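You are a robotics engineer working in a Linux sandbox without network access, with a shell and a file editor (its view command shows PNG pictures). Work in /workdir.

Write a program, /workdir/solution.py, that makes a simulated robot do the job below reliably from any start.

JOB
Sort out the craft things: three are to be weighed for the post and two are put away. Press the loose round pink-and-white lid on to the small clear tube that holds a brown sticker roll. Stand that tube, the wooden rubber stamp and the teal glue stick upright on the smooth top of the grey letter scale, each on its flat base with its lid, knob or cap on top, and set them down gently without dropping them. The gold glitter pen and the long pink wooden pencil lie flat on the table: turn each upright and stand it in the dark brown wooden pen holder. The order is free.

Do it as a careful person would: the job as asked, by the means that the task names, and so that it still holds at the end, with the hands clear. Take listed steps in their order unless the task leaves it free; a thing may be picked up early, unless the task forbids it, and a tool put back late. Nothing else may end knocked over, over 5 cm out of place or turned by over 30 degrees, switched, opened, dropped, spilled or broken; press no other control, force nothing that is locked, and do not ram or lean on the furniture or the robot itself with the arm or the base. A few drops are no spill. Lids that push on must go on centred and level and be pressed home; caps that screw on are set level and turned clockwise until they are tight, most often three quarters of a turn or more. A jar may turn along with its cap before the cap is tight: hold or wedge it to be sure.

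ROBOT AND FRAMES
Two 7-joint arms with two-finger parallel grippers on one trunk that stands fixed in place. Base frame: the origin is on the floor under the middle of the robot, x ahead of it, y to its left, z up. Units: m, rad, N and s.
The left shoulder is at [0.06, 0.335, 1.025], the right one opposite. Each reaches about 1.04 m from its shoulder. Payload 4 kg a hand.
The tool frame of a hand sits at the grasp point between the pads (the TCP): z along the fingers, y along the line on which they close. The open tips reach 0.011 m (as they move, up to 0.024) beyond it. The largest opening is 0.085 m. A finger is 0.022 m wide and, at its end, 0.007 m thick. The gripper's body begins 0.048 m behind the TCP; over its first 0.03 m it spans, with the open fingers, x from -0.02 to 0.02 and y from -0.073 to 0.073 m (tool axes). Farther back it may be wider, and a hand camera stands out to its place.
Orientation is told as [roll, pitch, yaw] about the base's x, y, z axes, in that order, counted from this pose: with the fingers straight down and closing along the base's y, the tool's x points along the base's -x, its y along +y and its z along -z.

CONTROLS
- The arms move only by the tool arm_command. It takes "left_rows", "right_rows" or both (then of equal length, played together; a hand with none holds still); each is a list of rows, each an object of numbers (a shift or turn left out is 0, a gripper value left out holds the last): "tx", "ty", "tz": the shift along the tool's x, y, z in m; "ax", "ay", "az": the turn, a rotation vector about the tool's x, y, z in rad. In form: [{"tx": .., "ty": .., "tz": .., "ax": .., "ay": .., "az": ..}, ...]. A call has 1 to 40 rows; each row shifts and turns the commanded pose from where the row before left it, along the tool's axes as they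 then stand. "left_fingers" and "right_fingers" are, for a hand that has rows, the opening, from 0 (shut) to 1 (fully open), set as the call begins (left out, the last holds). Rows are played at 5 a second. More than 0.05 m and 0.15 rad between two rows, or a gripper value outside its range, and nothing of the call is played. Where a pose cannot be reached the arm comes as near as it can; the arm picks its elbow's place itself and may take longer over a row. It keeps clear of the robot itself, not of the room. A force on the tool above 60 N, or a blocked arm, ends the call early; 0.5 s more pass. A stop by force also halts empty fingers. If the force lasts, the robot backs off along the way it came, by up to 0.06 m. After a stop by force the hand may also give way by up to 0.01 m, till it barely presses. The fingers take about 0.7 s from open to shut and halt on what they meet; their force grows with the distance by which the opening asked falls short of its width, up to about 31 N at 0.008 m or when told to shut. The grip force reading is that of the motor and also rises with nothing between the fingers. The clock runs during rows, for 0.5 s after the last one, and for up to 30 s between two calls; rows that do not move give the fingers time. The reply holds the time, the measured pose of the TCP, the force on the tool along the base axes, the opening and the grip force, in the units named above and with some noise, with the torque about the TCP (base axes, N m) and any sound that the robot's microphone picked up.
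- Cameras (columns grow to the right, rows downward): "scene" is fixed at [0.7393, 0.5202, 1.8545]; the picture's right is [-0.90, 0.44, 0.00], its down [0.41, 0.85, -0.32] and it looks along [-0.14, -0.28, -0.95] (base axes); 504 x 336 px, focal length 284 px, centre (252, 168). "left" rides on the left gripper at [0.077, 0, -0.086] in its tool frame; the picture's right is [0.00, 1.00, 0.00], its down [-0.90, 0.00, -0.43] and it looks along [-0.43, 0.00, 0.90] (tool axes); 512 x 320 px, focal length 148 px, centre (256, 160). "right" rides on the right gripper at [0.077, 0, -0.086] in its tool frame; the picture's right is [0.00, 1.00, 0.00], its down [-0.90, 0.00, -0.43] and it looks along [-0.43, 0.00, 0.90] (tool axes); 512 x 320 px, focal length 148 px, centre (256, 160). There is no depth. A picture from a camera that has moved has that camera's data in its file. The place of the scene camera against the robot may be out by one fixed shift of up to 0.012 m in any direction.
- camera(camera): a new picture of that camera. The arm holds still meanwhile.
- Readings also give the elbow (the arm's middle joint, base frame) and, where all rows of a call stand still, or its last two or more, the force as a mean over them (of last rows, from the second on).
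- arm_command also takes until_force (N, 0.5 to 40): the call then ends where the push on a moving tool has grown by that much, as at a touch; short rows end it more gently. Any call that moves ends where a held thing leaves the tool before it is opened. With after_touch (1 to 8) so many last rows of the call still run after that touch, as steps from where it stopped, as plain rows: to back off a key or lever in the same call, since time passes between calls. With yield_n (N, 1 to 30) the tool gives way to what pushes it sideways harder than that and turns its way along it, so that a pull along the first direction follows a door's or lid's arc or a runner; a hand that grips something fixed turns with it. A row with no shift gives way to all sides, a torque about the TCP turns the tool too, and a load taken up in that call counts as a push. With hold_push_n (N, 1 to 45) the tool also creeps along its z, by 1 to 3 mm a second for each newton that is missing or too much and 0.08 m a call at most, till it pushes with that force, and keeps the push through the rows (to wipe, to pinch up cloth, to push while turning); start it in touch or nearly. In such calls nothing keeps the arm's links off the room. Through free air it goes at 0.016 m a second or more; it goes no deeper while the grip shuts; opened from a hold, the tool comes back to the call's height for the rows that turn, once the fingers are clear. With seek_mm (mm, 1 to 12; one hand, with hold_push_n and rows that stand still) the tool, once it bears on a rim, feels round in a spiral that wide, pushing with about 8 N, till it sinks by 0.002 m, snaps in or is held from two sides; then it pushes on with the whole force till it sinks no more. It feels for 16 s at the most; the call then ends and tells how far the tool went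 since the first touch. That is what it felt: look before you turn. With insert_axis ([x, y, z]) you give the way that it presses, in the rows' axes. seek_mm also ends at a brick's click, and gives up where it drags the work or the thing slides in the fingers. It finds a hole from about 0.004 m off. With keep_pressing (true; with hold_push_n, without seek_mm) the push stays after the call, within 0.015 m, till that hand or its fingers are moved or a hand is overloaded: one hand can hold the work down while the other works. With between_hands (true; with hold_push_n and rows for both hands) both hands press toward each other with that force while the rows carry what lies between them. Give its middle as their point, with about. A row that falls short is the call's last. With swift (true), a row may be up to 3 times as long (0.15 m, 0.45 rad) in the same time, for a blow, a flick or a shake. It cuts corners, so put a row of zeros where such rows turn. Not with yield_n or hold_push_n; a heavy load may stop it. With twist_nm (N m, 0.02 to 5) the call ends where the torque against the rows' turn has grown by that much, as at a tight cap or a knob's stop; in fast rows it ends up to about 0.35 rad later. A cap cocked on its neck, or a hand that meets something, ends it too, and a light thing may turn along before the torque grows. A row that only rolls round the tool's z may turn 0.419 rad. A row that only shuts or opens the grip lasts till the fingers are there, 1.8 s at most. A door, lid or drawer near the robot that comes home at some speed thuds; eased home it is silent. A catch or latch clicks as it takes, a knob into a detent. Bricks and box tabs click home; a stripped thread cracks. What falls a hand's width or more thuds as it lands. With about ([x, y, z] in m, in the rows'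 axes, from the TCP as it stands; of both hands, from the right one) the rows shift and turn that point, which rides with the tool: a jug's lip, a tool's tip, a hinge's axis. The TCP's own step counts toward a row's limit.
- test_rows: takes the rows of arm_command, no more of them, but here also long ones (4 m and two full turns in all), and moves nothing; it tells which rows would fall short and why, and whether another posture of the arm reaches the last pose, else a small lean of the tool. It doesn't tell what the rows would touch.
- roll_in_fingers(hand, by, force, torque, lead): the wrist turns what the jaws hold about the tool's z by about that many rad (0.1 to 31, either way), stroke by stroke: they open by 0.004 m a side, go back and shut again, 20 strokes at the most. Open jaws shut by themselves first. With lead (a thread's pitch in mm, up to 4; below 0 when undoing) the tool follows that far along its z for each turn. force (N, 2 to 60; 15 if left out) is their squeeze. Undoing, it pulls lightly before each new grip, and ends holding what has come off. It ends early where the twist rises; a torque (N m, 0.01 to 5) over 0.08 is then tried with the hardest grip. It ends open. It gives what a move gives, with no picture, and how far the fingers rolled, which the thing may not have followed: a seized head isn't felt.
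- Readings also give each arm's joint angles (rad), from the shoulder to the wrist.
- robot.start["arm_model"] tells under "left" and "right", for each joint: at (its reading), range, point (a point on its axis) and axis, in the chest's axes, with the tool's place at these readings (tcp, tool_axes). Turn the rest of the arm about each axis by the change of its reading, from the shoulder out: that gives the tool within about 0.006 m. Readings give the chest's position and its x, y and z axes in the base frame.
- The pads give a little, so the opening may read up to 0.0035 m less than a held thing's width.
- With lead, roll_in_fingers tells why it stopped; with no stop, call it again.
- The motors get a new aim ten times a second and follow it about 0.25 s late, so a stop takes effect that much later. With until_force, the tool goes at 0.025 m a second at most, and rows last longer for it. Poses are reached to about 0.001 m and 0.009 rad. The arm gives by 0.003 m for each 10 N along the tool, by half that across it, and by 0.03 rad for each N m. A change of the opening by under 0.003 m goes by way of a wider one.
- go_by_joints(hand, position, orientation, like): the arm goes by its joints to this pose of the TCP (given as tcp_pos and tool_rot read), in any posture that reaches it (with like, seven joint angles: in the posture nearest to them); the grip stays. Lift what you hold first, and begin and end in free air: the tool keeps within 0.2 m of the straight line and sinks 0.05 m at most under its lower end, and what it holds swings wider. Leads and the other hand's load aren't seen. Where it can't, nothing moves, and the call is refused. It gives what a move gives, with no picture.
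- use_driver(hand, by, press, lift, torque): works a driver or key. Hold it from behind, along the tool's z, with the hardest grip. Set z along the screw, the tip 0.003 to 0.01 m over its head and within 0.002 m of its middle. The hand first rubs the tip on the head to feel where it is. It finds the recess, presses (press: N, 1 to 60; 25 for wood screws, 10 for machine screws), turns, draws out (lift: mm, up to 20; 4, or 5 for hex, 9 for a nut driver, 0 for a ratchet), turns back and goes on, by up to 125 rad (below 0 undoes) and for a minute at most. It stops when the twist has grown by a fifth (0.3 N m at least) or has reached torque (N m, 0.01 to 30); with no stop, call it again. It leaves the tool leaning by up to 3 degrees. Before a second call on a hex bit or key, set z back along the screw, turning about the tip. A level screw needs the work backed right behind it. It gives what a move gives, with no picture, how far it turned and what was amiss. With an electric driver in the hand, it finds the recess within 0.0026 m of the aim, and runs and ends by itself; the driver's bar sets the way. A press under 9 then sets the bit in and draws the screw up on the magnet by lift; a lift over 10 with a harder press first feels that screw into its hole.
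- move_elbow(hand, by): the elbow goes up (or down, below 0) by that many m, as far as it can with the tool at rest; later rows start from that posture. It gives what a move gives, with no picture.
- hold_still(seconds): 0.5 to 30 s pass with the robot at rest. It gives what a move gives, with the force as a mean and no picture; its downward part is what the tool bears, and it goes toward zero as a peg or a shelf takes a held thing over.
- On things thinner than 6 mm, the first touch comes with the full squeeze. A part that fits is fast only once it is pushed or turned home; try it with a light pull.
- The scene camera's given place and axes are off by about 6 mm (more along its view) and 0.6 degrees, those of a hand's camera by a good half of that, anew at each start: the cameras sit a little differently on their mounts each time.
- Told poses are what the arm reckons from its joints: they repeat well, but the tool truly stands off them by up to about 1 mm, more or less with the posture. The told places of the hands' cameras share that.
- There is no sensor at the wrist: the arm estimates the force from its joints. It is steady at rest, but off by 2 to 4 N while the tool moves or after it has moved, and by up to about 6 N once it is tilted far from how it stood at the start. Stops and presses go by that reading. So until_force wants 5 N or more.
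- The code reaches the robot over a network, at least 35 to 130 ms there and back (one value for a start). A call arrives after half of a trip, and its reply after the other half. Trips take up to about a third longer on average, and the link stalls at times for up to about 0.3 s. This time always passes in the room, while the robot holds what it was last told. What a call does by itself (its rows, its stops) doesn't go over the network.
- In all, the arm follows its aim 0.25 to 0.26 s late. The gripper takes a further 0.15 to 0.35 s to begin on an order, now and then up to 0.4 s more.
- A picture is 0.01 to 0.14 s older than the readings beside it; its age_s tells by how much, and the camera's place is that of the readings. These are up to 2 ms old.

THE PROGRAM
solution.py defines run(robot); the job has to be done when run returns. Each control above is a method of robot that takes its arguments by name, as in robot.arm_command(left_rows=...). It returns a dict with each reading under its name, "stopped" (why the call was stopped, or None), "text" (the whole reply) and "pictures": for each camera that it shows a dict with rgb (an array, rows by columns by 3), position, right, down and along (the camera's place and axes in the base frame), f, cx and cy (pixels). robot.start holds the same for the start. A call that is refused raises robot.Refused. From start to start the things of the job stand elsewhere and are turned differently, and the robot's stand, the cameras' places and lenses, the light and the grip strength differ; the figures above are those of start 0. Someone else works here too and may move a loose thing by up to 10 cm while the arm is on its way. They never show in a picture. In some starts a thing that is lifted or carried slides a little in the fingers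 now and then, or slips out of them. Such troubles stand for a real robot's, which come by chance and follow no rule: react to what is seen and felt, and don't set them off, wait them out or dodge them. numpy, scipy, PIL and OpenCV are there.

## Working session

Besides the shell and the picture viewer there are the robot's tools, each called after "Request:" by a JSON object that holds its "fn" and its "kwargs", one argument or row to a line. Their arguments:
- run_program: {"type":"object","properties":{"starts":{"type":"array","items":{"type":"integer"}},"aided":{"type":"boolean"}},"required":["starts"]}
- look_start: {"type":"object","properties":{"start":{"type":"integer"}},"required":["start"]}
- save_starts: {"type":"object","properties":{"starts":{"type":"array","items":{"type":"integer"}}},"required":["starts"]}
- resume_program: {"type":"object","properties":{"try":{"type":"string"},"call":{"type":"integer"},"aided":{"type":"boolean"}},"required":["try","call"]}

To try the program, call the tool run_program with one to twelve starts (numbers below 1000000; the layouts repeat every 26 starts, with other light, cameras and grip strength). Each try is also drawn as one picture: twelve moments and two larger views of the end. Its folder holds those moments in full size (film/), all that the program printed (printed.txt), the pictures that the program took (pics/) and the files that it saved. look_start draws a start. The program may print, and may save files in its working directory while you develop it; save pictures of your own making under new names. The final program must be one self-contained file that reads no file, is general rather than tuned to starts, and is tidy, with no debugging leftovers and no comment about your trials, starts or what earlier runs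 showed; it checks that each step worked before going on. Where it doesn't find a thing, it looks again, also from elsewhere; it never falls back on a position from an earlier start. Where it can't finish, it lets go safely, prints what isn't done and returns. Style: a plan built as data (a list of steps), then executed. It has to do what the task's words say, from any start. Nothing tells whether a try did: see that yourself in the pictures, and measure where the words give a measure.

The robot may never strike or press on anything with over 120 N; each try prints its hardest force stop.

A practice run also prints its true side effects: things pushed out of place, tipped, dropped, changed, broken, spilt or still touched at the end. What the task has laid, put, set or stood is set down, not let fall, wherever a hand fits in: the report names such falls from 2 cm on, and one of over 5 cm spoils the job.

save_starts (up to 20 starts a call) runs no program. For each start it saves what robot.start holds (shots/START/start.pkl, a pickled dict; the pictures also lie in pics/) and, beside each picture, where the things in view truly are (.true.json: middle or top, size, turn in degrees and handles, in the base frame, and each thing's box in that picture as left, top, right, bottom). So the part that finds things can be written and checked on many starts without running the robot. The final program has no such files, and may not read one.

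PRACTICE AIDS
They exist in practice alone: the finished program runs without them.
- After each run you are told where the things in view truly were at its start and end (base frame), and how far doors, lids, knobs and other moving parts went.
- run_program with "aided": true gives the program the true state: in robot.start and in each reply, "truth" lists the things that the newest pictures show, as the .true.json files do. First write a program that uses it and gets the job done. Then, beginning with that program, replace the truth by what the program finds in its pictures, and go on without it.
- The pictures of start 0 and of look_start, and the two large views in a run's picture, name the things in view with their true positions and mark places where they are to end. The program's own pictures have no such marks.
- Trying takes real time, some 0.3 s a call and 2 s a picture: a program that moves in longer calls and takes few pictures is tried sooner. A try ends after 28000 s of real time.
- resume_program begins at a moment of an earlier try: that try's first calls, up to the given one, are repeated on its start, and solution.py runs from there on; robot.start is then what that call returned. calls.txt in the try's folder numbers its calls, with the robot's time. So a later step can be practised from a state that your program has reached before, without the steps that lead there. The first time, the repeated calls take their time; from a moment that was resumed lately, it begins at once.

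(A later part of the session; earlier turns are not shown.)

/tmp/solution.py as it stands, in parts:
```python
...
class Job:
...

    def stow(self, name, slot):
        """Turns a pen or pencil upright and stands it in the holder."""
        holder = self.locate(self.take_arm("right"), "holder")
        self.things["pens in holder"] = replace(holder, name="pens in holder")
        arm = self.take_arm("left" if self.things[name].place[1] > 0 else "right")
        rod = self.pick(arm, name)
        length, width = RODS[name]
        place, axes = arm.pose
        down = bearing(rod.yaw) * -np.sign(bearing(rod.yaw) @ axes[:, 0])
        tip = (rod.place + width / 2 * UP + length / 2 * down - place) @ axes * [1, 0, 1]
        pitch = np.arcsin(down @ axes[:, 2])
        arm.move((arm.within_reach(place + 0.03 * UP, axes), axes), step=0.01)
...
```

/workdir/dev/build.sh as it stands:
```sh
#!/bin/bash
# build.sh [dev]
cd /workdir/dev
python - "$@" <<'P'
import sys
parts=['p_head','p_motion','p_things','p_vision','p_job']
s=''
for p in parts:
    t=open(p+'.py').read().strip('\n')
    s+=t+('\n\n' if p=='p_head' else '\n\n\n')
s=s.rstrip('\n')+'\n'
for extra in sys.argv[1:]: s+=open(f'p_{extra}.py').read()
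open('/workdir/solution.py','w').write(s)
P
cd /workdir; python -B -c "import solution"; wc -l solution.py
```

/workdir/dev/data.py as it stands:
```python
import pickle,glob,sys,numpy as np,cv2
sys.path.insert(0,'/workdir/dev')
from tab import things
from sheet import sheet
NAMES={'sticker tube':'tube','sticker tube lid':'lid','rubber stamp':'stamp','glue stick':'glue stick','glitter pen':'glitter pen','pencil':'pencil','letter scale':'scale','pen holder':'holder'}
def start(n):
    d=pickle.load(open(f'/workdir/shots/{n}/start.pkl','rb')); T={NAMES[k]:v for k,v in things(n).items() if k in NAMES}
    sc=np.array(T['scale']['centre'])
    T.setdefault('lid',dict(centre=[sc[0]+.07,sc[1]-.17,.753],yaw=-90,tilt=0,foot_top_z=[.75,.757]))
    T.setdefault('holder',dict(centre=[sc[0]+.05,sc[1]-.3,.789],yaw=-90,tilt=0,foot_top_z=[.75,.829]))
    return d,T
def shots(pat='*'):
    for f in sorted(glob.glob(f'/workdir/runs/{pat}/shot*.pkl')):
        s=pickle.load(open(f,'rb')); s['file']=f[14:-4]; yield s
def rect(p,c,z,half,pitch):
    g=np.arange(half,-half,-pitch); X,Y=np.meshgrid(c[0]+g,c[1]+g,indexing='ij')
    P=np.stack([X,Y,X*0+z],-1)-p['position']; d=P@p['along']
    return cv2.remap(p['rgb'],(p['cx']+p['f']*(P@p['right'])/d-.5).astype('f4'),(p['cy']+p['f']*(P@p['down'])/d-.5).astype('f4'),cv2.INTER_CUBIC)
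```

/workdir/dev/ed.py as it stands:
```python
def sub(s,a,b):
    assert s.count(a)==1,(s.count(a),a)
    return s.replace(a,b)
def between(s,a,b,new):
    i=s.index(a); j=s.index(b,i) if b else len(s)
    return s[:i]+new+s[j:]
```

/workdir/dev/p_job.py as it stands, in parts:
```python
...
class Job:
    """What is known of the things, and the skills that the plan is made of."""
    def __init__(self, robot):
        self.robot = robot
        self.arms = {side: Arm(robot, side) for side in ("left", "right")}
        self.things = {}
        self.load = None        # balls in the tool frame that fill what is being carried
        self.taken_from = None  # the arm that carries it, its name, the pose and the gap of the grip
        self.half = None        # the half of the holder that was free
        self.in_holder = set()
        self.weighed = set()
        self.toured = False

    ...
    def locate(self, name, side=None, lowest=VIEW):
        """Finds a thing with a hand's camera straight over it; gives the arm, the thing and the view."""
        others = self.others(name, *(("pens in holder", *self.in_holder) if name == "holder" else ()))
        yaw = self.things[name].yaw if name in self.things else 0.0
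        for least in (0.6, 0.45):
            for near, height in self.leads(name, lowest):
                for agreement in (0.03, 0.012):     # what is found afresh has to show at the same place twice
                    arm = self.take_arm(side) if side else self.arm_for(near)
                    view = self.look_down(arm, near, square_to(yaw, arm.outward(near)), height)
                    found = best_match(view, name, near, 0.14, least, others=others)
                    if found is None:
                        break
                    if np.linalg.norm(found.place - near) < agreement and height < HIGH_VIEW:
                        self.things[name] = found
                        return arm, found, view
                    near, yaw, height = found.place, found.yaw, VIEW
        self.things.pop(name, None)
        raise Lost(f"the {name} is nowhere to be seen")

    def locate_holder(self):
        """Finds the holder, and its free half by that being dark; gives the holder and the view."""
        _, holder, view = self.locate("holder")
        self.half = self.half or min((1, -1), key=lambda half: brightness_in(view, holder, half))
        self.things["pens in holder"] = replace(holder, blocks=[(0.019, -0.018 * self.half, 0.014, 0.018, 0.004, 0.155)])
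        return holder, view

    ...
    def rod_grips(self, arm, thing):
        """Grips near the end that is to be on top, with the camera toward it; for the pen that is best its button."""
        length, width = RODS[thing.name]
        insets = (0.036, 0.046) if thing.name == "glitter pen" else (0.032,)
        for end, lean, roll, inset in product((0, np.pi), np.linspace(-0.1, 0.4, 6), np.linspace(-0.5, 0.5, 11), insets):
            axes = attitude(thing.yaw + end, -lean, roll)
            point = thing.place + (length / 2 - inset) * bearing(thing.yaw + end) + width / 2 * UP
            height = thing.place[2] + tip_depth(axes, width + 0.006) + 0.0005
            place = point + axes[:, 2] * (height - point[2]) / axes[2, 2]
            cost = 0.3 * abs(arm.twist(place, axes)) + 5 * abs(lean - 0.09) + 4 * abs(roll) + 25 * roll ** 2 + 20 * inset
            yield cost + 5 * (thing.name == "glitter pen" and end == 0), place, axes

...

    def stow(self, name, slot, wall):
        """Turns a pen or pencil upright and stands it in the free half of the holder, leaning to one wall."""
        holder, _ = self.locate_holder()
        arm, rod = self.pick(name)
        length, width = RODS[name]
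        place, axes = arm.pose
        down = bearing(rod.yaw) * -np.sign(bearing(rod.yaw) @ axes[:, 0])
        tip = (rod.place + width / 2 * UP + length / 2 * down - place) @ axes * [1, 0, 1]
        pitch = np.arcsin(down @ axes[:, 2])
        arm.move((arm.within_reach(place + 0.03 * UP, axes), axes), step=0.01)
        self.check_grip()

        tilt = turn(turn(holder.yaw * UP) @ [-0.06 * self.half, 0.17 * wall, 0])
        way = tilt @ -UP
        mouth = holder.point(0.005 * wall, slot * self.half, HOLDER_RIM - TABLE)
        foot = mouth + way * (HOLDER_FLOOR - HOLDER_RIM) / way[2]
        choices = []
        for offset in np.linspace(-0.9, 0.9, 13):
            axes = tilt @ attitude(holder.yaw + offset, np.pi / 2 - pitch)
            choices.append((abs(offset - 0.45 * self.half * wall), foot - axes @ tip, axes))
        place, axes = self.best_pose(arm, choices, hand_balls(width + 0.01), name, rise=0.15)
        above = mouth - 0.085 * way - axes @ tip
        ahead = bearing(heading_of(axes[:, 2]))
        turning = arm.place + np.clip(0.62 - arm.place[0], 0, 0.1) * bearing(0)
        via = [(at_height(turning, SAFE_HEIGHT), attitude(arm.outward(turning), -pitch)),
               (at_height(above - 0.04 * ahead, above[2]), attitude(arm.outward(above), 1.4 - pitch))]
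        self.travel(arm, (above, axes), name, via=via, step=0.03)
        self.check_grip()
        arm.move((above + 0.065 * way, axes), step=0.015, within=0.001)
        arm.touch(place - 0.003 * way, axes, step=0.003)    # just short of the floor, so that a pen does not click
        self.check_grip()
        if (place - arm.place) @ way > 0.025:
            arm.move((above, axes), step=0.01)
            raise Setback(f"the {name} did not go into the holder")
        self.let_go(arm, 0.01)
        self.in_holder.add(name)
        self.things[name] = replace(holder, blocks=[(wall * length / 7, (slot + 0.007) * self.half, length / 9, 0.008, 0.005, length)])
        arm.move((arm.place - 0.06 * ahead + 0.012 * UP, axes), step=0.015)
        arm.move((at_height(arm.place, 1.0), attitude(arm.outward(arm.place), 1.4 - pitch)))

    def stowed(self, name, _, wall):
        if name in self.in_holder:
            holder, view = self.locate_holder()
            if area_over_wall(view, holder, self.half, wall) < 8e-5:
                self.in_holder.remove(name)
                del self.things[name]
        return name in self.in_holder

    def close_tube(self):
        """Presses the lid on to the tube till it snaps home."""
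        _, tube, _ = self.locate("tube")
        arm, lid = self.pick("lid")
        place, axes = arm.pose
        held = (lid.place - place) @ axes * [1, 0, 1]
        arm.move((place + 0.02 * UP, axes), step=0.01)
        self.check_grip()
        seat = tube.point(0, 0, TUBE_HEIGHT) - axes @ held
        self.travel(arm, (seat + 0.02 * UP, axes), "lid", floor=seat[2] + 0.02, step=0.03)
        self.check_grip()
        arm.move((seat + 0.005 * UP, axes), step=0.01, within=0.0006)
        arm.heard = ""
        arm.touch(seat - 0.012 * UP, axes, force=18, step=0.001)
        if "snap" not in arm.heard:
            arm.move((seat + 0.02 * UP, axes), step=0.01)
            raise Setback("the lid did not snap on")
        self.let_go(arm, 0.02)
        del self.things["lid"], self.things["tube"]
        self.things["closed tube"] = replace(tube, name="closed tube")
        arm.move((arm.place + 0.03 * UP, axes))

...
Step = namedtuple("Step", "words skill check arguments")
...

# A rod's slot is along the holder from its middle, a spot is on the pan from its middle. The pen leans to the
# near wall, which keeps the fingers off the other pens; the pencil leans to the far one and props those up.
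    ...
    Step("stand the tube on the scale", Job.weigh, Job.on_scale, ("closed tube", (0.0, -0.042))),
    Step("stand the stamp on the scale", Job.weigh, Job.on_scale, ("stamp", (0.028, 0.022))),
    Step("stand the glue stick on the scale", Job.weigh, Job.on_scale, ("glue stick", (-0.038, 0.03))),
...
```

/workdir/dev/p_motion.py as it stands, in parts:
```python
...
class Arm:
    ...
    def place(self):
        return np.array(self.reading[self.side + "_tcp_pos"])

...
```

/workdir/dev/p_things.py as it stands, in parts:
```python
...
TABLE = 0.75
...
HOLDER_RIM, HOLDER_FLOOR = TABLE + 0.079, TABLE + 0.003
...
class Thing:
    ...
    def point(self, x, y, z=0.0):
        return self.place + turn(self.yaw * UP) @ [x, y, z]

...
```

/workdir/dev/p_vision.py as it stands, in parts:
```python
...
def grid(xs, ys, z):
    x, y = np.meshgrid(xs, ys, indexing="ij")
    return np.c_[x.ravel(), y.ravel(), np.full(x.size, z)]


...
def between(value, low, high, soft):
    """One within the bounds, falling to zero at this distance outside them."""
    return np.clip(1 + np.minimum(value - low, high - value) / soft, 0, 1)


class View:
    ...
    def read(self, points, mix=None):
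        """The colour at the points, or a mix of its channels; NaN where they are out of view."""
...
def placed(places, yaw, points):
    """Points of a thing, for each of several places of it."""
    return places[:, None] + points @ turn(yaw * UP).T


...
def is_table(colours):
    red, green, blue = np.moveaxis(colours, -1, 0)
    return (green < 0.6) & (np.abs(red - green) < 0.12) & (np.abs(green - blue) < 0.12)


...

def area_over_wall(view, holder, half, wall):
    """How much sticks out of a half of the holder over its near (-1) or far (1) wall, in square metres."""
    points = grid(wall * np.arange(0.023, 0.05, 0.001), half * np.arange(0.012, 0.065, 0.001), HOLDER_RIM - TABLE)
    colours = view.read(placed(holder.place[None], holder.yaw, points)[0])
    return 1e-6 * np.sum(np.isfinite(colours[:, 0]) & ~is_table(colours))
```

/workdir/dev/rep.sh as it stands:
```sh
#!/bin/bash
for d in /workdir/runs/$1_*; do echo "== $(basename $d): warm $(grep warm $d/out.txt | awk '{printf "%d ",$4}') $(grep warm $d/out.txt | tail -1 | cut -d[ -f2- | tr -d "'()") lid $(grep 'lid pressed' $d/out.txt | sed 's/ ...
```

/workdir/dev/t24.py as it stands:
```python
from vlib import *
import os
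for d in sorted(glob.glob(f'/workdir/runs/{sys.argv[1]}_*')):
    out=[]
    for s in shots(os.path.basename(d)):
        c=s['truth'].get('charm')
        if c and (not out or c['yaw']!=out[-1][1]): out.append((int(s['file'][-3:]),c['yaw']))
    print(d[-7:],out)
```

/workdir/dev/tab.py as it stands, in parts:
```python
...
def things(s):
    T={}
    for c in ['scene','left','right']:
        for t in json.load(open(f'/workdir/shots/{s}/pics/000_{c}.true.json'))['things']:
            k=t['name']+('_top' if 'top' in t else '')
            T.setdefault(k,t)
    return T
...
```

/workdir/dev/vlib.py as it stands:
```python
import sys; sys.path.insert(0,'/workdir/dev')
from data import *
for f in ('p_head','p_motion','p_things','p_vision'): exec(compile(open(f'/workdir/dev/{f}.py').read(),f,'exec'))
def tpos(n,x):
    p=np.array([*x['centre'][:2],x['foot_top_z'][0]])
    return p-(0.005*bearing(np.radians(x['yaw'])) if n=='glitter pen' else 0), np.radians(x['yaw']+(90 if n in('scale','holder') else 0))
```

View /workdir/runs/019_start33/film.png

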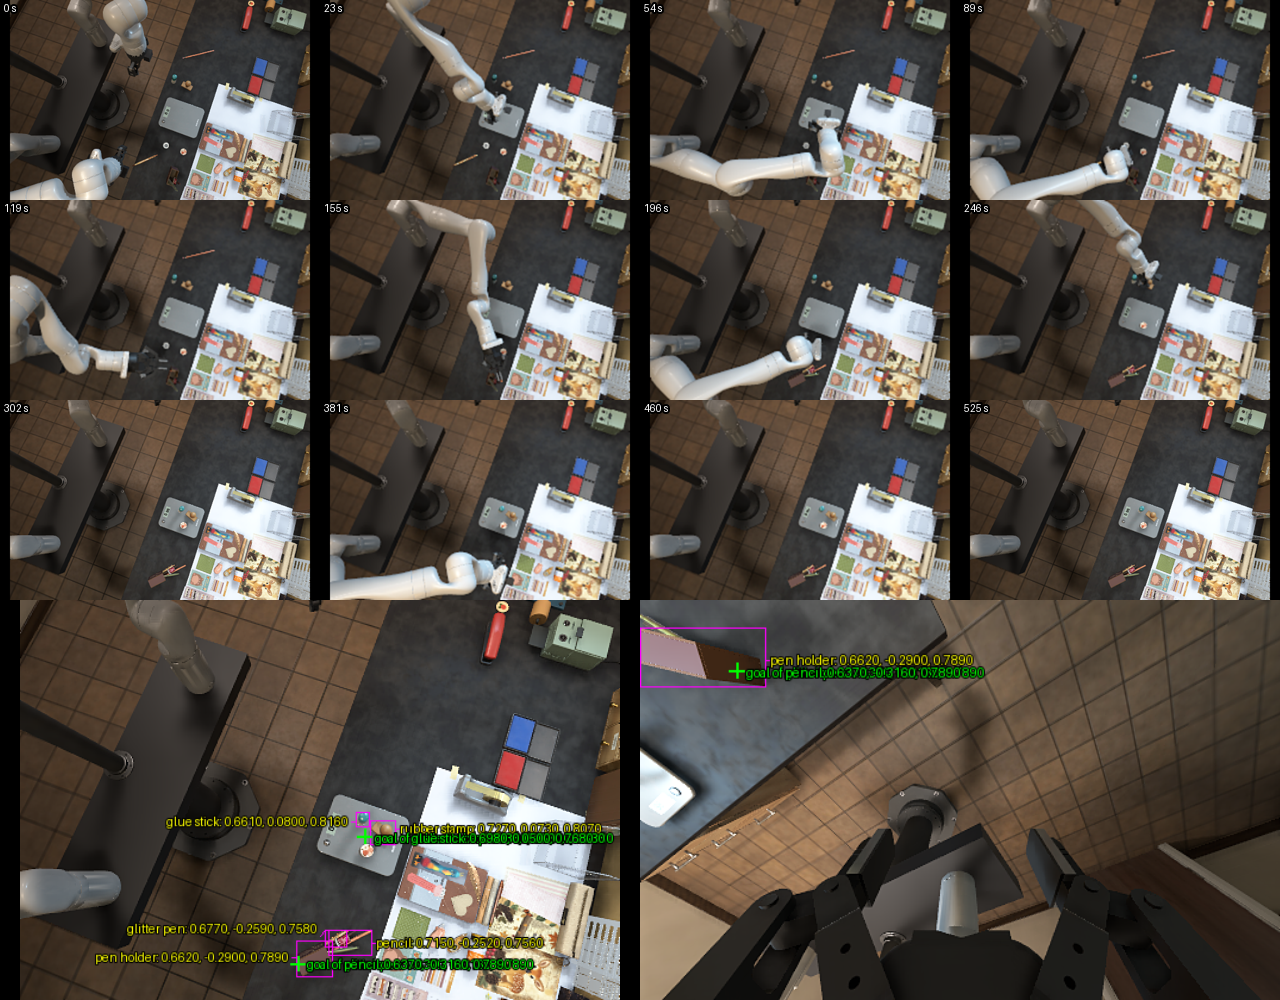

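```bash
cd /workdir/dev; export OMP_NUM_THREADS=1 OPENBLAS_NUM_THREADS=1; cat > t33.py <<'E'
from vlib import *
import os
for b in sys.argv[1:]:
  for d in sorted(glob.glob(f'/workdir/runs/{b}_*')):
    F=sorted(glob.glob(d+'/shot*.pkl'))
    if not F: continue
    K=pickle.load(open(F[-1],'rb'))['truth']
    if 'holder' not in K: continue
    h=np.array(K['holder']['centre'])
    print(d[-11:],K['holder']['yaw'],[(n[:3],((K[n]['centre']-h)*1000).round().astype(int).tolist()) for n in ('glitter pen','pencil','charm') if n in K])
E
python t33.py 009 010 011 012; grep -h MOVED ../runs/*/out.txt | grep -v -E "charm|holder" | cut -c1-150 | head -40; grep -n "def stow" -A42 p_job.v1 | grep -E "tilt|mouth|offset|choices"
```

```text
010_start10 -90.0 [('gli', [8, 26, 32]), ('pen', [18, 13, 58])]
010_start11 -90.0 [('gli', [7, 29, 32]), ('pen', [18, 13, 57])]
010_start13 -90.0 [('gli', [7, 30, 32]), ('pen', [18, 14, 57])]
010_start14 -90.0 [('gli', [7, 30, 32]), ('pen', [18, 13, 57])]
010_start15 -90.0 [('gli', [8, 26, 32]), ('pen', [18, 14, 57])]
010_start16 -90.0 [('gli', [8, 29, 32]), ('pen', [18, 16, 57])]
/010_start6 -90.0 [('gli', [8, 28, 32]), ('pen', [18, 14, 57])]
/010_start7 -90.0 [('gli', [7, 29, 32]), ('pen', [18, 13, 57])]
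/010_start8 -90.0 [('gli', [8, 26, 32]), ('pen', [18, 13, 58])]
/010_start9 -90.0 [('gli', [7, 30, 32]), ('pen', [18, 13, 58])]
011_start17 -90.0 [('gli', [7, 30, 32]), ('pen', [18, 14, 57])]
011_start18 -90.0 [('gli', [10, 28, 42]), ('pen', [18, 13, 57])]
012_start19 -90.0 [('gli', [8, 28, 32]), ('pen', [18, 11, 57])]
012_start20 -90.0 [('gli', [7, 30, 32]), ('pen', [18, 12, 57])]
012_start21 -89.0 [('gli', [-55, 34, -11]), ('pen', [-67, 28, -13])]
012_start22 -90.0 [('gli', [8, 30, 32]), ('pen', [18, 19, 57])]
012_start23 -90.0 [('gli', [7, 29, 32]), ('pen', [18, 14, 57])]
012_start24 -90.0 [('gli', [8, 26, 32]), ('pen', [18, 13, 57])]
012_start25 -94.0 [('gli', [8, 22, 27]), ('pen', [0, 29, 40])]
012_start26 -90.0 [('gli', [7, 30, 32]), ('pen', [18, 13, 57])]
012_start27 -127.0 [('gli', [-25, 11, -12]), ('pen', [153, -86, -12])]
012_start28 -90.0 [('gli', [7, 28, 32]), ('pen', [18, 15, 57])]
012_start29 -90.0 [('gli', [10, 14, 41]), ('pen', [18, 23, 57])]
012_start30 -90.0 [('gli', [7, 30, 32]), ('pen', [-6, -31, 39])]
   MOVED glitter pen [0.663, -0.459, 0.756] [0.622, -0.501, 0.756] 0 seen at close glitter pen
   MOVED glitter pen [0.622, -0.501, 0.756] [0.599, -0.525, 0.756] 0 seen at survey None
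   MOVED glitter pen [0.58, -0.287, 0.756] [0.638, -0.304, 0.756] 0 seen at close glitter pen
   MOVED glitter pen [0.638, -0.304, 0.756] [0.651, -0.307, 0.756] 0 seen at survey None
   MOVED glitter pen [0.555, -0.213, 0.756] [0.558, -0.275, 0.756] 0 seen at close glitter pen
   MOVED glitter pen [0.558, -0.275, 0.756] [0.559, -0.291, 0.756] 0 seen at survey None
 128.8 #26 MOVED pencil [0.678, 0.343, 0.754] [0.701, 0.412, 0.754] 118 ('pick<stow', 'pencil')
 270.9 #54 MOVED pencil [0.668, -0.219, 0.829] [0.678, -0.22, 0.828] 104 ('locate<pick', 'lid')
 134.0 #26 MOVED pencil [0.609, 0.337, 0.754] [0.614, 0.301, 0.754] 99 ('pick<stow', 'pencil')
 319.0 #77 MOVED glitter pen [0.66, -0.279, 0.821] [0.68, -0.286, 0.821] 77 ('pick<weigh', 'closed tube')
 319.0 #77 MOVED pencil [0.637, -0.276, 0.826] [0.66, -0.28, 0.827] 123 ('pick<weigh', 'closed tube')
 426.9 #104 MOVED glitter pen [0.679, -0.287, 0.821] [0.663, -0.268, 0.821] 80 ('locate<pick', 'glitter pen')
 426.9 #104 MOVED pencil [0.657, -0.282, 0.826] [0.649, -0.26, 0.827] 126 ('locate<pick', 'glitter pen')
 544.1 #144 MOVED pencil [0.656, -0.264, 0.828] [0.651, -0.26, 0.827] 129 ('locate<pick', 'glitter pen')
 596.5 #159 MOVED pencil [0.618, -0.344, 0.828] [0.627, -0.344, 0.829] 125 ('locate<pick', 'glitter pen')
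  91.6 #17 MOVED glitter pen [0.756, -0.464, 0.756] [0.767, -0.439, 0.756] 0 ('locate<pick', 'glitter pen')
  96.8 #18 MOVED glitter pen [0.767, -0.439, 0.756] [0.787, -0.393, 0.756] 0 ('pick<stow', 'glitter pen')
 282.5 #55 MOVED glitter pen [0.774, -0.282, 0.821] [0.773, -0.292, 0.821] 90 ('pick<stow', 'pencil')
 702.4 #126 MOVED glitter pen [0.81, -0.331, 0.821] [0.777, -0.368, 0.809] 90 ('pick<stow', 'pencil')
 730.8 #131 MOVED glitter pen [0.772, -0.375, 0.809] [0.763, -0.385, 0.809] 89 ('pick<stow', 'pencil')
 136.8 #26 MOVED pencil [0.771, 0.41, 0.754] [0.821, 0.374, 0.753] 29 ('pick<stow', 'pencil')
  98.8 #19 MOVED glitter pen [0.756, -0.464, 0.756] [0.685, -0.414, 0.756] 0 ('locate<pick', 'glitter pen')
 138.3 #26 MOVED pencil [0.771, 0.41, 0.754] [0.75, 0.468, 0.753] 30 ('pick<stow', 'pencil')
 179.8 #34 MOVED glitter pen [0.721, -0.22, 0.82] [0.677, -0.259, 0.758] 90 ('pick<close_tube', 'lid')
 179.8 #34 MOVED pencil [0.745, -0.215, 0.836] [0.715, -0.252, 0.756] 123 ('pick<close_tube', 'lid')
 248.0 #57 MOVED glitter pen [0.672, -0.221, 0.82] [0.671, -0.236, 0.759] 83 ('pick<close_tube', 'lid')
 248.0 #57 MOVED pencil [0.694, -0.215, 0.835] [0.712, -0.211, 0.761] 17 ('pick<close_tube', 'lid')
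 206.2 #37 MOVED glitter pen [0.721, -0.219, 0.821] [0.706, -0.224, 0.758] 135 ('locate<close_tube', 'tube')
 206.2 #37 MOVED pencil [0.743, -0.214, 0.835] [0.758, -0.193, 0.757] 128 ('locate<close_tube', 'tube')
 194.8 #34 MOVED glitter pen [0.721, -0.27, 0.82] [0.727, -0.27, 0.822] 100 ('pick<close_tube', 'lid')
 194.8 #34 MOVED pencil [0.744, -0.265, 0.836] [0.751, -0.266, 0.834] 84 ('pick<close_tube', 'lid')
238-        tilt = turn(0.12 * bearing(holder.yaw + np.pi / 2))     # it is to lean on the far wall, like the others
239-        way = tilt @ -UP
240-        mouth = holder.point(0.001, slot, HOLDER_RIM - TABLE)
241-        foot = mouth + way * (HOLDER_FLOOR - HOLDER_RIM) / way[2]
242-        choices = []
243-        for offset in np.linspace(-0.9, 0.9, 13):
244-            axes = tilt @ attitude(holder.yaw + offset, np.pi / 2 - pitch)
245-            choices.append((abs(offset) + 2 * abs(arm.twist(foot, axes)), foot - axes @ tip, axes))
246-        place, axes = self.best_pose(arm, choices, hand_balls(width + 0.01), name, rise=0.1)
247-        above = mouth - 0.025 * way - axes @ tip
```

```bash
cd /workdir/dev; python - <<'E'
from ed import *
s=open('p_vision.py').read()
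s=between(s,'def area_over_wall',None,'''def area_over_wall(view, holder, half):
    """How much sticks out of a half of the holder over its far wall, in square metres."""
    points = grid(np.arange(0.023, 0.05, 0.001), half * np.arange(0.012, 0.065, 0.001), HOLDER_RIM - TABLE)
    colours = view.read(placed(holder.place[None], holder.yaw, points)[0])
    return 1e-6 * np.sum(np.isfinite(colours[:, 0]) & ~is_table(colours))
''')
open('p_vision.py','w').write(s)
s=open('p_job.py').read()
s=sub(s,'''        self.in_holder = set()
''','''        self.filled = {}        # for each stowed rod, how much stuck out of the holder before it
''')
s=sub(s,'("pens in holder", *self.in_holder)','("pens in holder", *self.filled)')
s=sub(s,'''gives the holder and the view."""''','''gives it, and how much sticks out of that half."""''')
s=sub(s,"return holder, view","return holder, area_over_wall(view, holder, self.half)")
s=sub(s,'''    def stow(self, name, slot, wall):
        """Turns a pen or pencil upright and stands it in the free half of the holder, leaning to one wall."""
        holder, _ = self.locate_holder()
''','''    def stow(self, name, slot):
        """Turns a pen or pencil upright and stands it in the holder, beside the pens that lean in it."""
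        holder, area = self.locate_holder()
''')
s=sub(s,'''[-0.06 * self.half, 0.17 * wall, 0])''','''[-0.05 * self.half, 0.17, 0])       # toward the free far corner''')
s=sub(s,"holder.point(0.005 * wall, slot","holder.point(0.003, slot")
s=sub(s,'''        for offset in np.linspace(-0.9, 0.9, 13):
            axes = tilt''','''        for offset in np.linspace(-0.9, 0.9, 13):   # coming in over the free half keeps the fingers off the other pens
            axes = tilt''')
s=sub(s,"abs(offset - 0.45 * self.half * wall)","abs(offset + 0.6 * self.half)")
s=sub(s,'''        self.in_holder.add(name)
        self.things[name] = replace(holder, blocks=[(wall * length / 7, (slot + 0.007) * self.half, length / 9, 0.008, 0.005, length)])
''','''        self.filled[name] = area if self.filled else 0.0
        self.things[name] = replace(holder, blocks=[(length / 7, length / 4 * self.half, length / 9, length / 5, 0.005, length)])
''')
s=between(s,'    def stowed','    def close_tube','''    def stowed(self, name, _):
        if name in self.filled and self.locate_holder()[1] < self.filled[name] + 8e-5:
            del self.filled[name], self.things[name]
        return name in self.filled

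''')
s=sub(s,"else (0.032,)","else (0.027,)")
s=between(s,"# A rod's slot","    Step(\"stand the stamp",'''# A spot is on the pan from its middle, a rod's slot is along the holder from its middle.
PLAN = [
    Step("press the lid on to the tube", Job.close_tube, Job.tube_closed, ()),
    Step("stand the tube on the scale", Job.weigh, Job.on_scale, ("closed tube", (0.0, -0.042))),
    Step("stand the glitter pen in the holder", Job.stow, Job.stowed, ("glitter pen", 0.027)),
    Step("stand the pencil in the holder", Job.stow, Job.stowed, ("pencil", 0.014)),
''')
open('p_job.py','w').write(s)
E
./build.sh log; grep -n "def stow" -A45 p_job.py | head -50
```

```text
1062 solution.py
240:    def stow(self, name, slot):
241-        """Turns a pen or pencil upright and stands it in the holder, beside the pens that lean in it."""
242-        holder, area = self.locate_holder()
243-        arm, rod = self.pick(name)
244-        length, width = RODS[name]
245-        place, axes = arm.pose
246-        down = bearing(rod.yaw) * -np.sign(bearing(rod.yaw) @ axes[:, 0])
247-        tip = (rod.place + width / 2 * UP + length / 2 * down - place) @ axes * [1, 0, 1]
248-        pitch = np.arcsin(down @ axes[:, 2])
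249-        arm.move((arm.within_reach(place + 0.03 * UP, axes), axes), step=0.01)
250-        self.check_grip()
251-
252-        tilt = turn(turn(holder.yaw * UP) @ [-0.05 * self.half, 0.17, 0])       # toward the free far corner
253-        way = tilt @ -UP
254-        mouth = holder.point(0.003, slot * self.half, HOLDER_RIM - TABLE)
255-        foot = mouth + way * (HOLDER_FLOOR - HOLDER_RIM) / way[2]
256-        choices = []
257-        for offset in np.linspace(-0.9, 0.9, 13):   # coming in over the free half keeps the fingers off the other pens
258-            axes = tilt @ attitude(holder.yaw + offset, np.pi / 2 - pitch)
259-            choices.append((abs(offset + 0.6 * self.half), foot - axes @ tip, axes))
260-        place, axes = self.best_pose(arm, choices, hand_balls(width + 0.01), name, rise=0.15)
261-        above = mouth - 0.085 * way - axes @ tip
262-        ahead = bearing(heading_of(axes[:, 2]))
263-        turning = arm.place + np.clip(0.62 - arm.place[0], 0, 0.1) * bearing(0)
264-        via = [(at_height(turning, SAFE_HEIGHT), attitude(arm.outward(turning), -pitch)),
265-               (at_height(above - 0.04 * ahead, above[2]), attitude(arm.outward(above), 1.4 - pitch))]
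266-        self.travel(arm, (above, axes), name, via=via, step=0.03)
267-        self.check_grip()
268-        arm.move((above + 0.065 * way, axes), step=0.015, within=0.001)
269-        arm.touch(place - 0.003 * way, axes, step=0.003)    # just short of the floor, so that a pen does not click
270-        self.check_grip()
271-        if (place - arm.place) @ way > 0.025:
272-            arm.move((above, axes), step=0.01)
273-            raise Setback(f"the {name} did not go into the holder")
274-        self.let_go(arm, 0.01)
275-        self.filled[name] = area if self.filled else 0.0
276-        self.things[name] = replace(holder, blocks=[(length / 7, length / 4 * self.half, length / 9, length / 5, 0.005, length)])
277-        arm.move((arm.place - 0.06 * ahead + 0.012 * UP, axes), step=0.015)
278-        arm.move((at_height(arm.place, 1.0), attitude(arm.outward(arm.place), 1.4 - pitch)))
279-
280:    def stowed(self, name, _):
281-        if name in self.filled and self.locate_holder()[1] < self.filled[name] + 8e-5:
282-            del self.filled[name], self.things[name]
283-        return name in self.filled
284-
285-    def close_tube(self):
286-        """Presses the lid on to the tube till it snaps home."""
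287-        _, tube, _ = self.locate("tube")
288-        arm, lid = self.pick("lid")
289-        place, axes = arm.pose
```

Request:
{"fn": "run_program", "kwargs": {
  "starts": [33,37,40,21,30,42],
  "aided": true
}}

```text
start 33: the program ran to its end; ended at 317 s after 180 calls; force stops 0; side effects: none; picture: runs/020_start33/film.png
truly, at the start (base frame, m): sticker tube middle [0.65, -0.12, 0.776], turned -90.0 degrees; rubber stamp middle [0.652, 0.229, 0.789], turned 170.0 degrees; letter scale pan top [0.698, 0.05, 0.768], turned -90.0 degrees; glue stick middle [0.571, 0.231, 0.798], turned -142.0 degrees; glitter pen middle [0.568, -0.237, 0.756], turned -137.0 degrees; pen holder top [0.73, -0.25, 0.753], turned -90.0 degrees; pencil middle [0.654, 0.439, 0.754], turned 34.0 degrees; sticker roll middle [0.65, -0.12, 0.776], turned -90.0 degrees; book charm pen middle [0.738, -0.26, 0.828], turned -160.0 degrees; gel pen middle [0.74, -0.283, 0.824], turned 170.0 degrees; pen holder middle [0.73, -0.25, 0.789], turned -90.0 degrees; letter scale tare button middle [0.594, -0.005, 0.769], slid to -0.0 (shut 0.0, open 0.002); sticker tube lid middle [0.75, -0.12, 0.753], turned -90.0 degrees; letter scale middle [0.68, 0.05, 0.759], turned -90.0 degrees
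truly, at the end (base frame, m): sticker tube middle [0.7, 0.007, 0.794], turned -82.0 degrees; rubber stamp middle [0.727, 0.073, 0.807], turned 159.0 degrees; letter scale pan top [0.698, 0.05, 0.768], turned -90.0 degrees; glue stick middle [0.66, 0.08, 0.816], turned -153.0 degrees; glitter pen middle [0.738, -0.226, 0.821], turned -171.0 degrees; pen holder top [0.73, -0.25, 0.753], turned -90.0 degrees; pencil middle [0.748, -0.237, 0.846], turned 6.0 degrees
truly, parts that move: letter scale tare button slides from 0 (shut) to 2 (open) mm: -0 at the start, -0 to -0 on the way, -0 at the end; pen button slides from 0 (shut) to 4 (open) mm: -0 at the start, -0 to -0 on the way, -0 at the end; stapler arm turns from 0 (shut) to 9 (open) degrees: -0 at the start, -0 to -0 on the way, -0 at the end; print key slides from 0 (shut) to 2 (open) mm: -0 at the start, -0 to -0 on the way, -0 at the end

start 37: the program ran to its end; ended at 382 s after 234 calls; force stops 0; side effects: none; picture: runs/020_start37/film.png
truly, at the start (base frame, m): sticker tube middle [0.6, -0.12, 0.776], turned -90.0 degrees; rubber stamp middle [0.74, 0.183, 0.789], turned -72.0 degrees; letter scale pan top [0.648, 0.05, 0.768], turned -90.0 degrees; glue stick middle [0.728, 0.324, 0.798], turned 39.0 degrees; glitter pen middle [0.582, -0.226, 0.756], turned -94.0 degrees; pen holder top [0.68, -0.25, 0.753], turned -90.0 degrees; pencil middle [0.642, 0.474, 0.754], turned 81.0 degrees; book charm pen middle [0.688, -0.26, 0.828], turned -160.0 degrees; sticker roll middle [0.6, -0.12, 0.776], turned -90.0 degrees; gel pen middle [0.69, -0.283, 0.824], turned 170.0 degrees; pen holder middle [0.68, -0.25, 0.789], turned -90.0 degrees; letter scale tare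 button middle [0.544, -0.005, 0.769], slid to -0.0 (shut 0.0, open 0.002); sticker tube lid middle [0.7, -0.12, 0.753], turned -90.0 degrees; letter scale middle [0.63, 0.05, 0.759], turned -90.0 degrees; bear sticky note pack middle [0.826, -0.23, 0.752], turned -90.0 degrees; wrapped craft mat middle [0.831, -0.139, 0.751], turned -91.0 degrees
truly, at the end (base frame, m): sticker tube middle [0.649, 0.006, 0.794], turned -81.0 degrees; rubber stamp middle [0.678, 0.071, 0.807], turned -83.0 degrees; letter scale pan top [0.648, 0.05, 0.768], turned -90.0 degrees; glue stick middle [0.612, 0.079, 0.816], turned 14.0 degrees; glitter pen middle [0.687, -0.224, 0.821], turned -166.0 degrees; pen holder top [0.68, -0.25, 0.753], turned -90.0 degrees; pencil middle [0.698, -0.233, 0.846], turned 14.0 degrees; gel pen middle [0.69, -0.283, 0.824], turned 169.0 degrees
truly, parts that move: letter scale tare button slides from 0 (shut) to 2 (open) mm: -0 at the start, -0 to -0 on the way, -0 at the end; stapler arm turns from 0 (shut) to 9 (open) degrees: -0 at the start, -0 to -0 on the way, -0 at the end; print key slides from 0 (shut) to 2 (open) mm: -0 at the start, -0 to -0 on the way, -0 at the end; printer power key slides from 0 (shut) to 2 (open) mm: -0 at the start, -0 to -0 on the way, -0 at the end; badge press plunger slides from 0 (shut) to 46 (open) mm: -0 at the start, -0 to -0 on the way, -0 at the end; pen button slides from 0 (shut) to 4 (open) mm: -0 at the start, -0 to -0 on the way, -0 at the end

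start 40: the program ran to its end; ended at 284 s after 248 calls; force stops 0; side effects: none; picture: runs/020_start40/film.png
truly, at the start (base frame, m): sticker tube middle [0.65, -0.12, 0.776], turned -90.0 degrees; rubber stamp middle [0.784, 0.379, 0.789], turned -147.0 degrees; letter scale pan top [0.698, 0.05, 0.768], turned -90.0 degrees; glue stick middle [0.619, 0.173, 0.798], turned -158.0 degrees; glitter pen middle [0.692, -0.387, 0.756], turned 54.0 degrees; pen holder top [0.73, -0.25, 0.753], turned -90.0 degrees; pencil middle [0.573, 0.455, 0.754], turned -90.0 degrees; book charm pen middle [0.738, -0.26, 0.828], turned -160.0 degrees; sticker roll middle [0.65, -0.12, 0.776], turned -90.0 degrees; gel pen middle [0.74, -0.283, 0.824], turned 170.0 degrees; pen holder middle [0.73, -0.25, 0.789], turned -90.0 degrees; letter scale tare button middle [0.594, -0.005, 0.769], slid to -0.0 (shut 0.0, open 0.002); letter scale middle [0.68, 0.05, 0.759], turned -90.0 degrees; sticker tube lid middle [0.75, -0.12, 0.753], turned -90.0 degrees
truly, at the end (base frame, m): rubber stamp middle [0.784, 0.379, 0.789], turned -147.0 degrees; letter scale pan top [0.698, 0.05, 0.768], turned -90.0 degrees; glue stick middle [0.619, 0.173, 0.798], turned -158.0 degrees; glitter pen middle [0.646, -0.377, 0.756], turned 24.0 degrees; pen holder top [0.73, -0.25, 0.753], turned -90.0 degrees; pencil middle [0.573, 0.455, 0.754], turned -90.0 degrees
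truly, parts that move: letter scale tare button slides from 0 (shut) to 2 (open) mm: -0 at the start, -0 to -0 on the way, -0 at the end; stapler arm turns from 0 (shut) to 9 (open) degrees: -0 at the start, -0 to -0 on the way, -0 at the end

start 21: the program ran to its end; ended at 329 s after 186 calls; force stops 0; side effects: none; picture: runs/020_start21/film.png
truly, at the start (base frame, m): sticker tube middle [0.6, -0.12, 0.776], turned -90.0 degrees; rubber stamp middle [0.742, 0.405, 0.789], turned 78.0 degrees; letter scale pan top [0.648, 0.05, 0.768], turned -90.0 degrees; glue stick middle [0.629, 0.341, 0.798], turned 43.0 degrees; glitter pen middle [0.48, -0.439, 0.756], turned -90.0 degrees; pen holder top [0.68, -0.25, 0.753], turned -90.0 degrees; pencil middle [0.723, 0.552, 0.754], turned -134.0 degrees; sticker roll middle [0.6, -0.12, 0.776], turned -90.0 degrees; letter scale tare button middle [0.544, -0.005, 0.769], slid to -0.0 (shut 0.0, open 0.002); letter scale middle [0.63, 0.05, 0.759], turned -90.0 degrees; book charm pen middle [0.688, -0.259, 0.828], turned -160.0 degrees; gel pen middle [0.69, -0.283, 0.824], turned 170.0 degrees; pen holder middle [0.68, -0.25, 0.789], turned -90.0 degrees; sticker tube lid middle [0.7, -0.12, 0.753], turned -90.0 degrees
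truly, at the end (base frame, m): sticker tube middle [0.649, 0.008, 0.794], turned -81.0 degrees; rubber stamp middle [0.675, 0.071, 0.807], turned 49.0 degrees; letter scale pan top [0.648, 0.05, 0.768], turned -90.0 degrees; glue stick middle [0.611, 0.08, 0.816], turned 18.0 degrees; glitter pen middle [0.687, -0.22, 0.82], turned -160.0 degrees; pen holder top [0.68, -0.25, 0.753], turned -90.0 degrees; pencil middle [0.697, -0.227, 0.846], turned 23.0 degrees; gel pen middle [0.69, -0.283, 0.824], turned 169.0 degrees
truly, parts that move: letter scale tare button slides from 0 (shut) to 2 (open) mm: -0 at the start, -0 to -0 on the way, -0 at the end; pen button slides from 0 (shut) to 4 (open) mm: -0 at the start, -0 to -0 on the way, -0 at the end; stapler arm turns from 0 (shut) to 9 (open) degrees: -0 at the start, -0 to -0 on the way, -0 at the end

start 30: the program ran to its end; ended at 364 s after 204 calls; force stops 0; side effects: none; picture: runs/020_start30/film.png
truly, at the start (base frame, m): sticker tube middle [0.65, -0.17, 0.776], turned -90.0 degrees; rubber stamp middle [0.732, 0.269, 0.789], turned -3.0 degrees; letter scale pan top [0.698, 0.0, 0.768], turned -90.0 degrees; glue stick middle [0.692, 0.213, 0.798], turned -28.0 degrees; glitter pen middle [0.663, -0.459, 0.756], turned -52.0 degrees; pen holder top [0.73, -0.3, 0.753], turned -90.0 degrees; pencil middle [0.771, 0.41, 0.754], turned 104.0 degrees; sticker roll middle [0.65, -0.17, 0.776], turned -90.0 degrees; book charm pen middle [0.738, -0.31, 0.828], turned -160.0 degrees; gel pen middle [0.74, -0.333, 0.824], turned 170.0 degrees; letter scale tare button middle [0.594, -0.055, 0.769], slid to -0.0 (shut 0.0, open 0.002); pen holder middle [0.73, -0.3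, 0.789], turned -90.0 degrees; letter scale middle [0.68, 0.0, 0.759], turned -90.0 degrees; sticker tube lid middle [0.75, -0.17, 0.753], turned -90.0 degrees
truly, at the end (base frame, m): sticker tube middle [0.699, -0.043, 0.794], turned -81.0 degrees; rubber stamp middle [0.728, 0.021, 0.807], turned -56.0 degrees; letter scale pan top [0.698, 0.0, 0.768], turned -90.0 degrees; glue stick middle [0.661, 0.03, 0.816], turned -45.0 degrees; glitter pen middle [0.737, -0.271, 0.821], turned -169.0 degrees; pen holder top [0.73, -0.3, 0.753], turned -90.0 degrees; pencil middle [0.748, -0.284, 0.846], turned 9.0 degrees
truly, parts that move: letter scale tare button slides from 0 (shut) to 2 (open) mm: -0 at the start, -0 to -0 on the way, -0 at the end; pen button slides from 0 (shut) to 4 (open) mm: -0 at the start, -0 to -0 on the way, -0 at the end; stapler arm turns from 0 (shut) to 9 (open) degrees: -0 at the start, -0 to -0 on the way, -0 at the end

start 42: the program ran to its end; ended at 515 s after 279 calls; force stops 0; side effects: none; picture: runs/020_start42/film.png
truly, at the start (base frame, m): sticker tube middle [0.65, -0.07, 0.776], turned -90.0 degrees; rubber stamp middle [0.793, 0.41, 0.789], turned -57.0 degrees; letter scale pan top [0.698, 0.1, 0.768], turned -90.0 degrees; glue stick middle [0.625, 0.506, 0.798], turned 6.0 degrees; glitter pen middle [0.561, -0.376, 0.756], turned -62.0 degrees; pen holder top [0.73, -0.2, 0.753], turned -90.0 degrees; pencil middle [0.792, 0.584, 0.754], turned -72.0 degrees; sticker roll middle [0.65, -0.07, 0.776], turned -90.0 degrees; letter scale tare button middle [0.594, 0.045, 0.769], slid to -0.0 (shut 0.0, open 0.002); book charm pen middle [0.738, -0.21, 0.828], turned -160.0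 degrees; letter scale middle [0.68, 0.1, 0.759], turned -90.0 degrees; gel pen middle [0.74, -0.233, 0.824], turned 170.0 degrees; pen holder middle [0.73, -0.2, 0.789], turned -90.0 degrees; sticker tube lid middle [0.75, -0.07, 0.753], turned -90.0 degrees
truly, at the end (base frame, m): sticker tube middle [0.699, 0.06, 0.794], turned -83.0 degrees; rubber stamp middle [0.724, 0.122, 0.807], turned -81.0 degrees; letter scale pan top [0.698, 0.1, 0.768], turned -90.0 degrees; glue stick middle [0.66, 0.131, 0.816], turned -29.0 degrees; glitter pen middle [0.737, -0.17, 0.82], turned -162.0 degrees; pen holder top [0.73, -0.2, 0.753], turned -90.0 degrees; pencil middle [0.837, 0.599, 0.753], turned -74.0 degrees
truly, parts that move: letter scale tare button slides from 0 (shut) to 2 (open) mm: -0 at the start, -0 to -0 on the way, -0 at the end; stapler arm turns from 0 (shut) to 9 (open) degrees: -0 at the start, -0 to -0 on the way, -0 at the end; pen button slides from 0 (shut) to 4 (open) mm: -0 at the start, -0 to -0 on the way, -0 at the end; print key slides from 0 (shut) to 2 (open) mm: -0 at the start, -0 to -0 on the way, -0 at the end; label printer lid turns from 0 (shut) to 105 (open) degrees: -0 at the start, -0 to -0 on the way, -0 at the end
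```

```bash
cd /workdir/dev; export OMP_NUM_THREADS=1 OPENBLAS_NUM_THREADS=1; ./rep.sh 020 22; python t24.py 020
```

```text
== 020_start21: warm 0 0 554 554 910 926 899  gli, [7, 30, 31], 84, -160.0, pen, [17, 23, 57], 85, 23.0, cha, [8, -9, 39], 74, -158.0] lid  [ 1.  0. 29.] 
== 020_start30: warm 0 0 0 450 438 820 827 815  gli, [7, 29, 32], 80, -169.0, pen, [18, 16, 57], 80, 9.0, cha, [8, -9, 39], 74, -158.0] lid  [-1.  0. 30.] 
 151.1 #32 MOVED glitter pen [0.663, -0.459, 0.756] [0.625, -0.464, 0.756] 0 ('locate<pick', 'glitter pen')
 151.1 #33 BADLOC glitter pen right [12.6  1.4] 0.9
 158.4 #33 MOVED glitter pen [0.625, -0.464, 0.756] [0.587, -0.468, 0.756] 0 ('pick<stow', 'glitter pen')
stand the glitter pen in the holder: the glitter pen is no longer under the hand
== 020_start33: warm 1 1 474 484 829 809 798  gli, [8, 24, 32], 82, -171.0, pen, [18, 13, 57], 80, 6.0, cha, [8, -9, 39], 74, -159.0] lid  [ 0.  0. 29.] 
  64.2 #11 BADLOC glitter pen right [2.9 2.2] -0.3
 142.4 #33 BADLOC glitter pen right [3.5 1.4] 0.3
== 020_start37: warm 0 0 473 478 852 870 855  gli, [7, 26, 32], 80, -166.0, pen, [18, 17, 57], 82, 14.0, cha, [8, -9, 39], 74, -158.0] lid  [ 0.  0. 30.] 
  11.9 #1 sketch ['glitter pen', 'lid', 'stamp']
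== 020_start40: warm 0 0  cha, [8, -10, 39], 74, -160.0] lid  [ 0.  0. 29.] 
  64.0 #11 BADLOC glitter pen right [-1.2  2.5] 179.8
 136.9 #33 BADLOC glitter pen right [-1.   2.2] 177.8
stand the glitter pen in the holder: the glitter pen did not go into the holder
stand the glitter pen in the holder: the right arm fell short (None)
stand the glitter pen in the holder: the right arm fell short (None)
stand the glitter pen in the holder: the right arm fell short (None)
stand the glitter pen in the holder: the right arm fell short (None)
stand the pencil in the holder: the right arm fell short (None)
stand the pencil in the holder: the right arm fell short (None)
stand the pencil in the holder: the right arm fell short (None)
stand the pencil in the holder: the right arm fell short (None)
stand the pencil in the holder: the right arm fell short (None)
stand the stamp on the scale: the right arm fell short (None)
stand the stamp on the scale: the right arm fell short (None)
stand the stamp on the scale: the right arm fell short (None)
stand the stamp on the scale: the right arm fell short (None)
stand the stamp on the scale: the right arm fell short (None)
stand the glue stick on the scale: the right arm fell short (None)
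stand the glue stick on the scale: the right arm fell short (None)
stand the glue stick on the scale: the right arm fell short (None)
stand the glue stick on the scale: the right arm fell short (None)
stand the glue stick on the scale: the right arm fell short (None)
== 020_start42: warm 0 0 496 500 503 500 511 492 491 486 485 488  gli, [7, 30, 31], 84, -162.0, cha, [8, -9, 39], 74, -158.0] lid  [ 0.  0. 29.] 
stand the pencil in the holder: the fingers did not close on the pencil
stand the pencil in the holder: the fingers did not close on the pencil
stand the pencil in the holder: the fingers did not close on the pencil
 303.9 #48 MOVED pencil [0.8, 0.587, 0.753] [0.812, 0.591, 0.753] 90 ('locate<stow', 'holder')
stand the pencil in the holder: the fingers did not close on the pencil
 328.8 #51 MOVED pencil [0.812, 0.591, 0.753] [0.818, 0.593, 0.753] 90 ('locate<weigh', 'scale')
stand the pencil in the holder: the fingers did not close on the pencil
stand the pencil in the holder: the fingers did not close on the pencil
stand the pencil in the holder: the fingers did not close on the pencil
 482.2 #78 MOVED pencil [0.82, 0.594, 0.753] [0.832, 0.597, 0.753] 90 ('locate<stow', 'holder')
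stand the pencil in the holder: the fingers did not close on the pencil
Not done: stand the pencil in the holder
start21 [(0, -160.0), (38, -158.0)]
start30 [(0, -160.0), (42, -158.0)]
start33 [(0, -160.0), (38, -159.0)]
start37 [(0, -160.0), (59, -159.0), (67, -158.0)]
start40 [(0, -160.0)]
start42 [(0, -160.0), (38, -158.0)]
```

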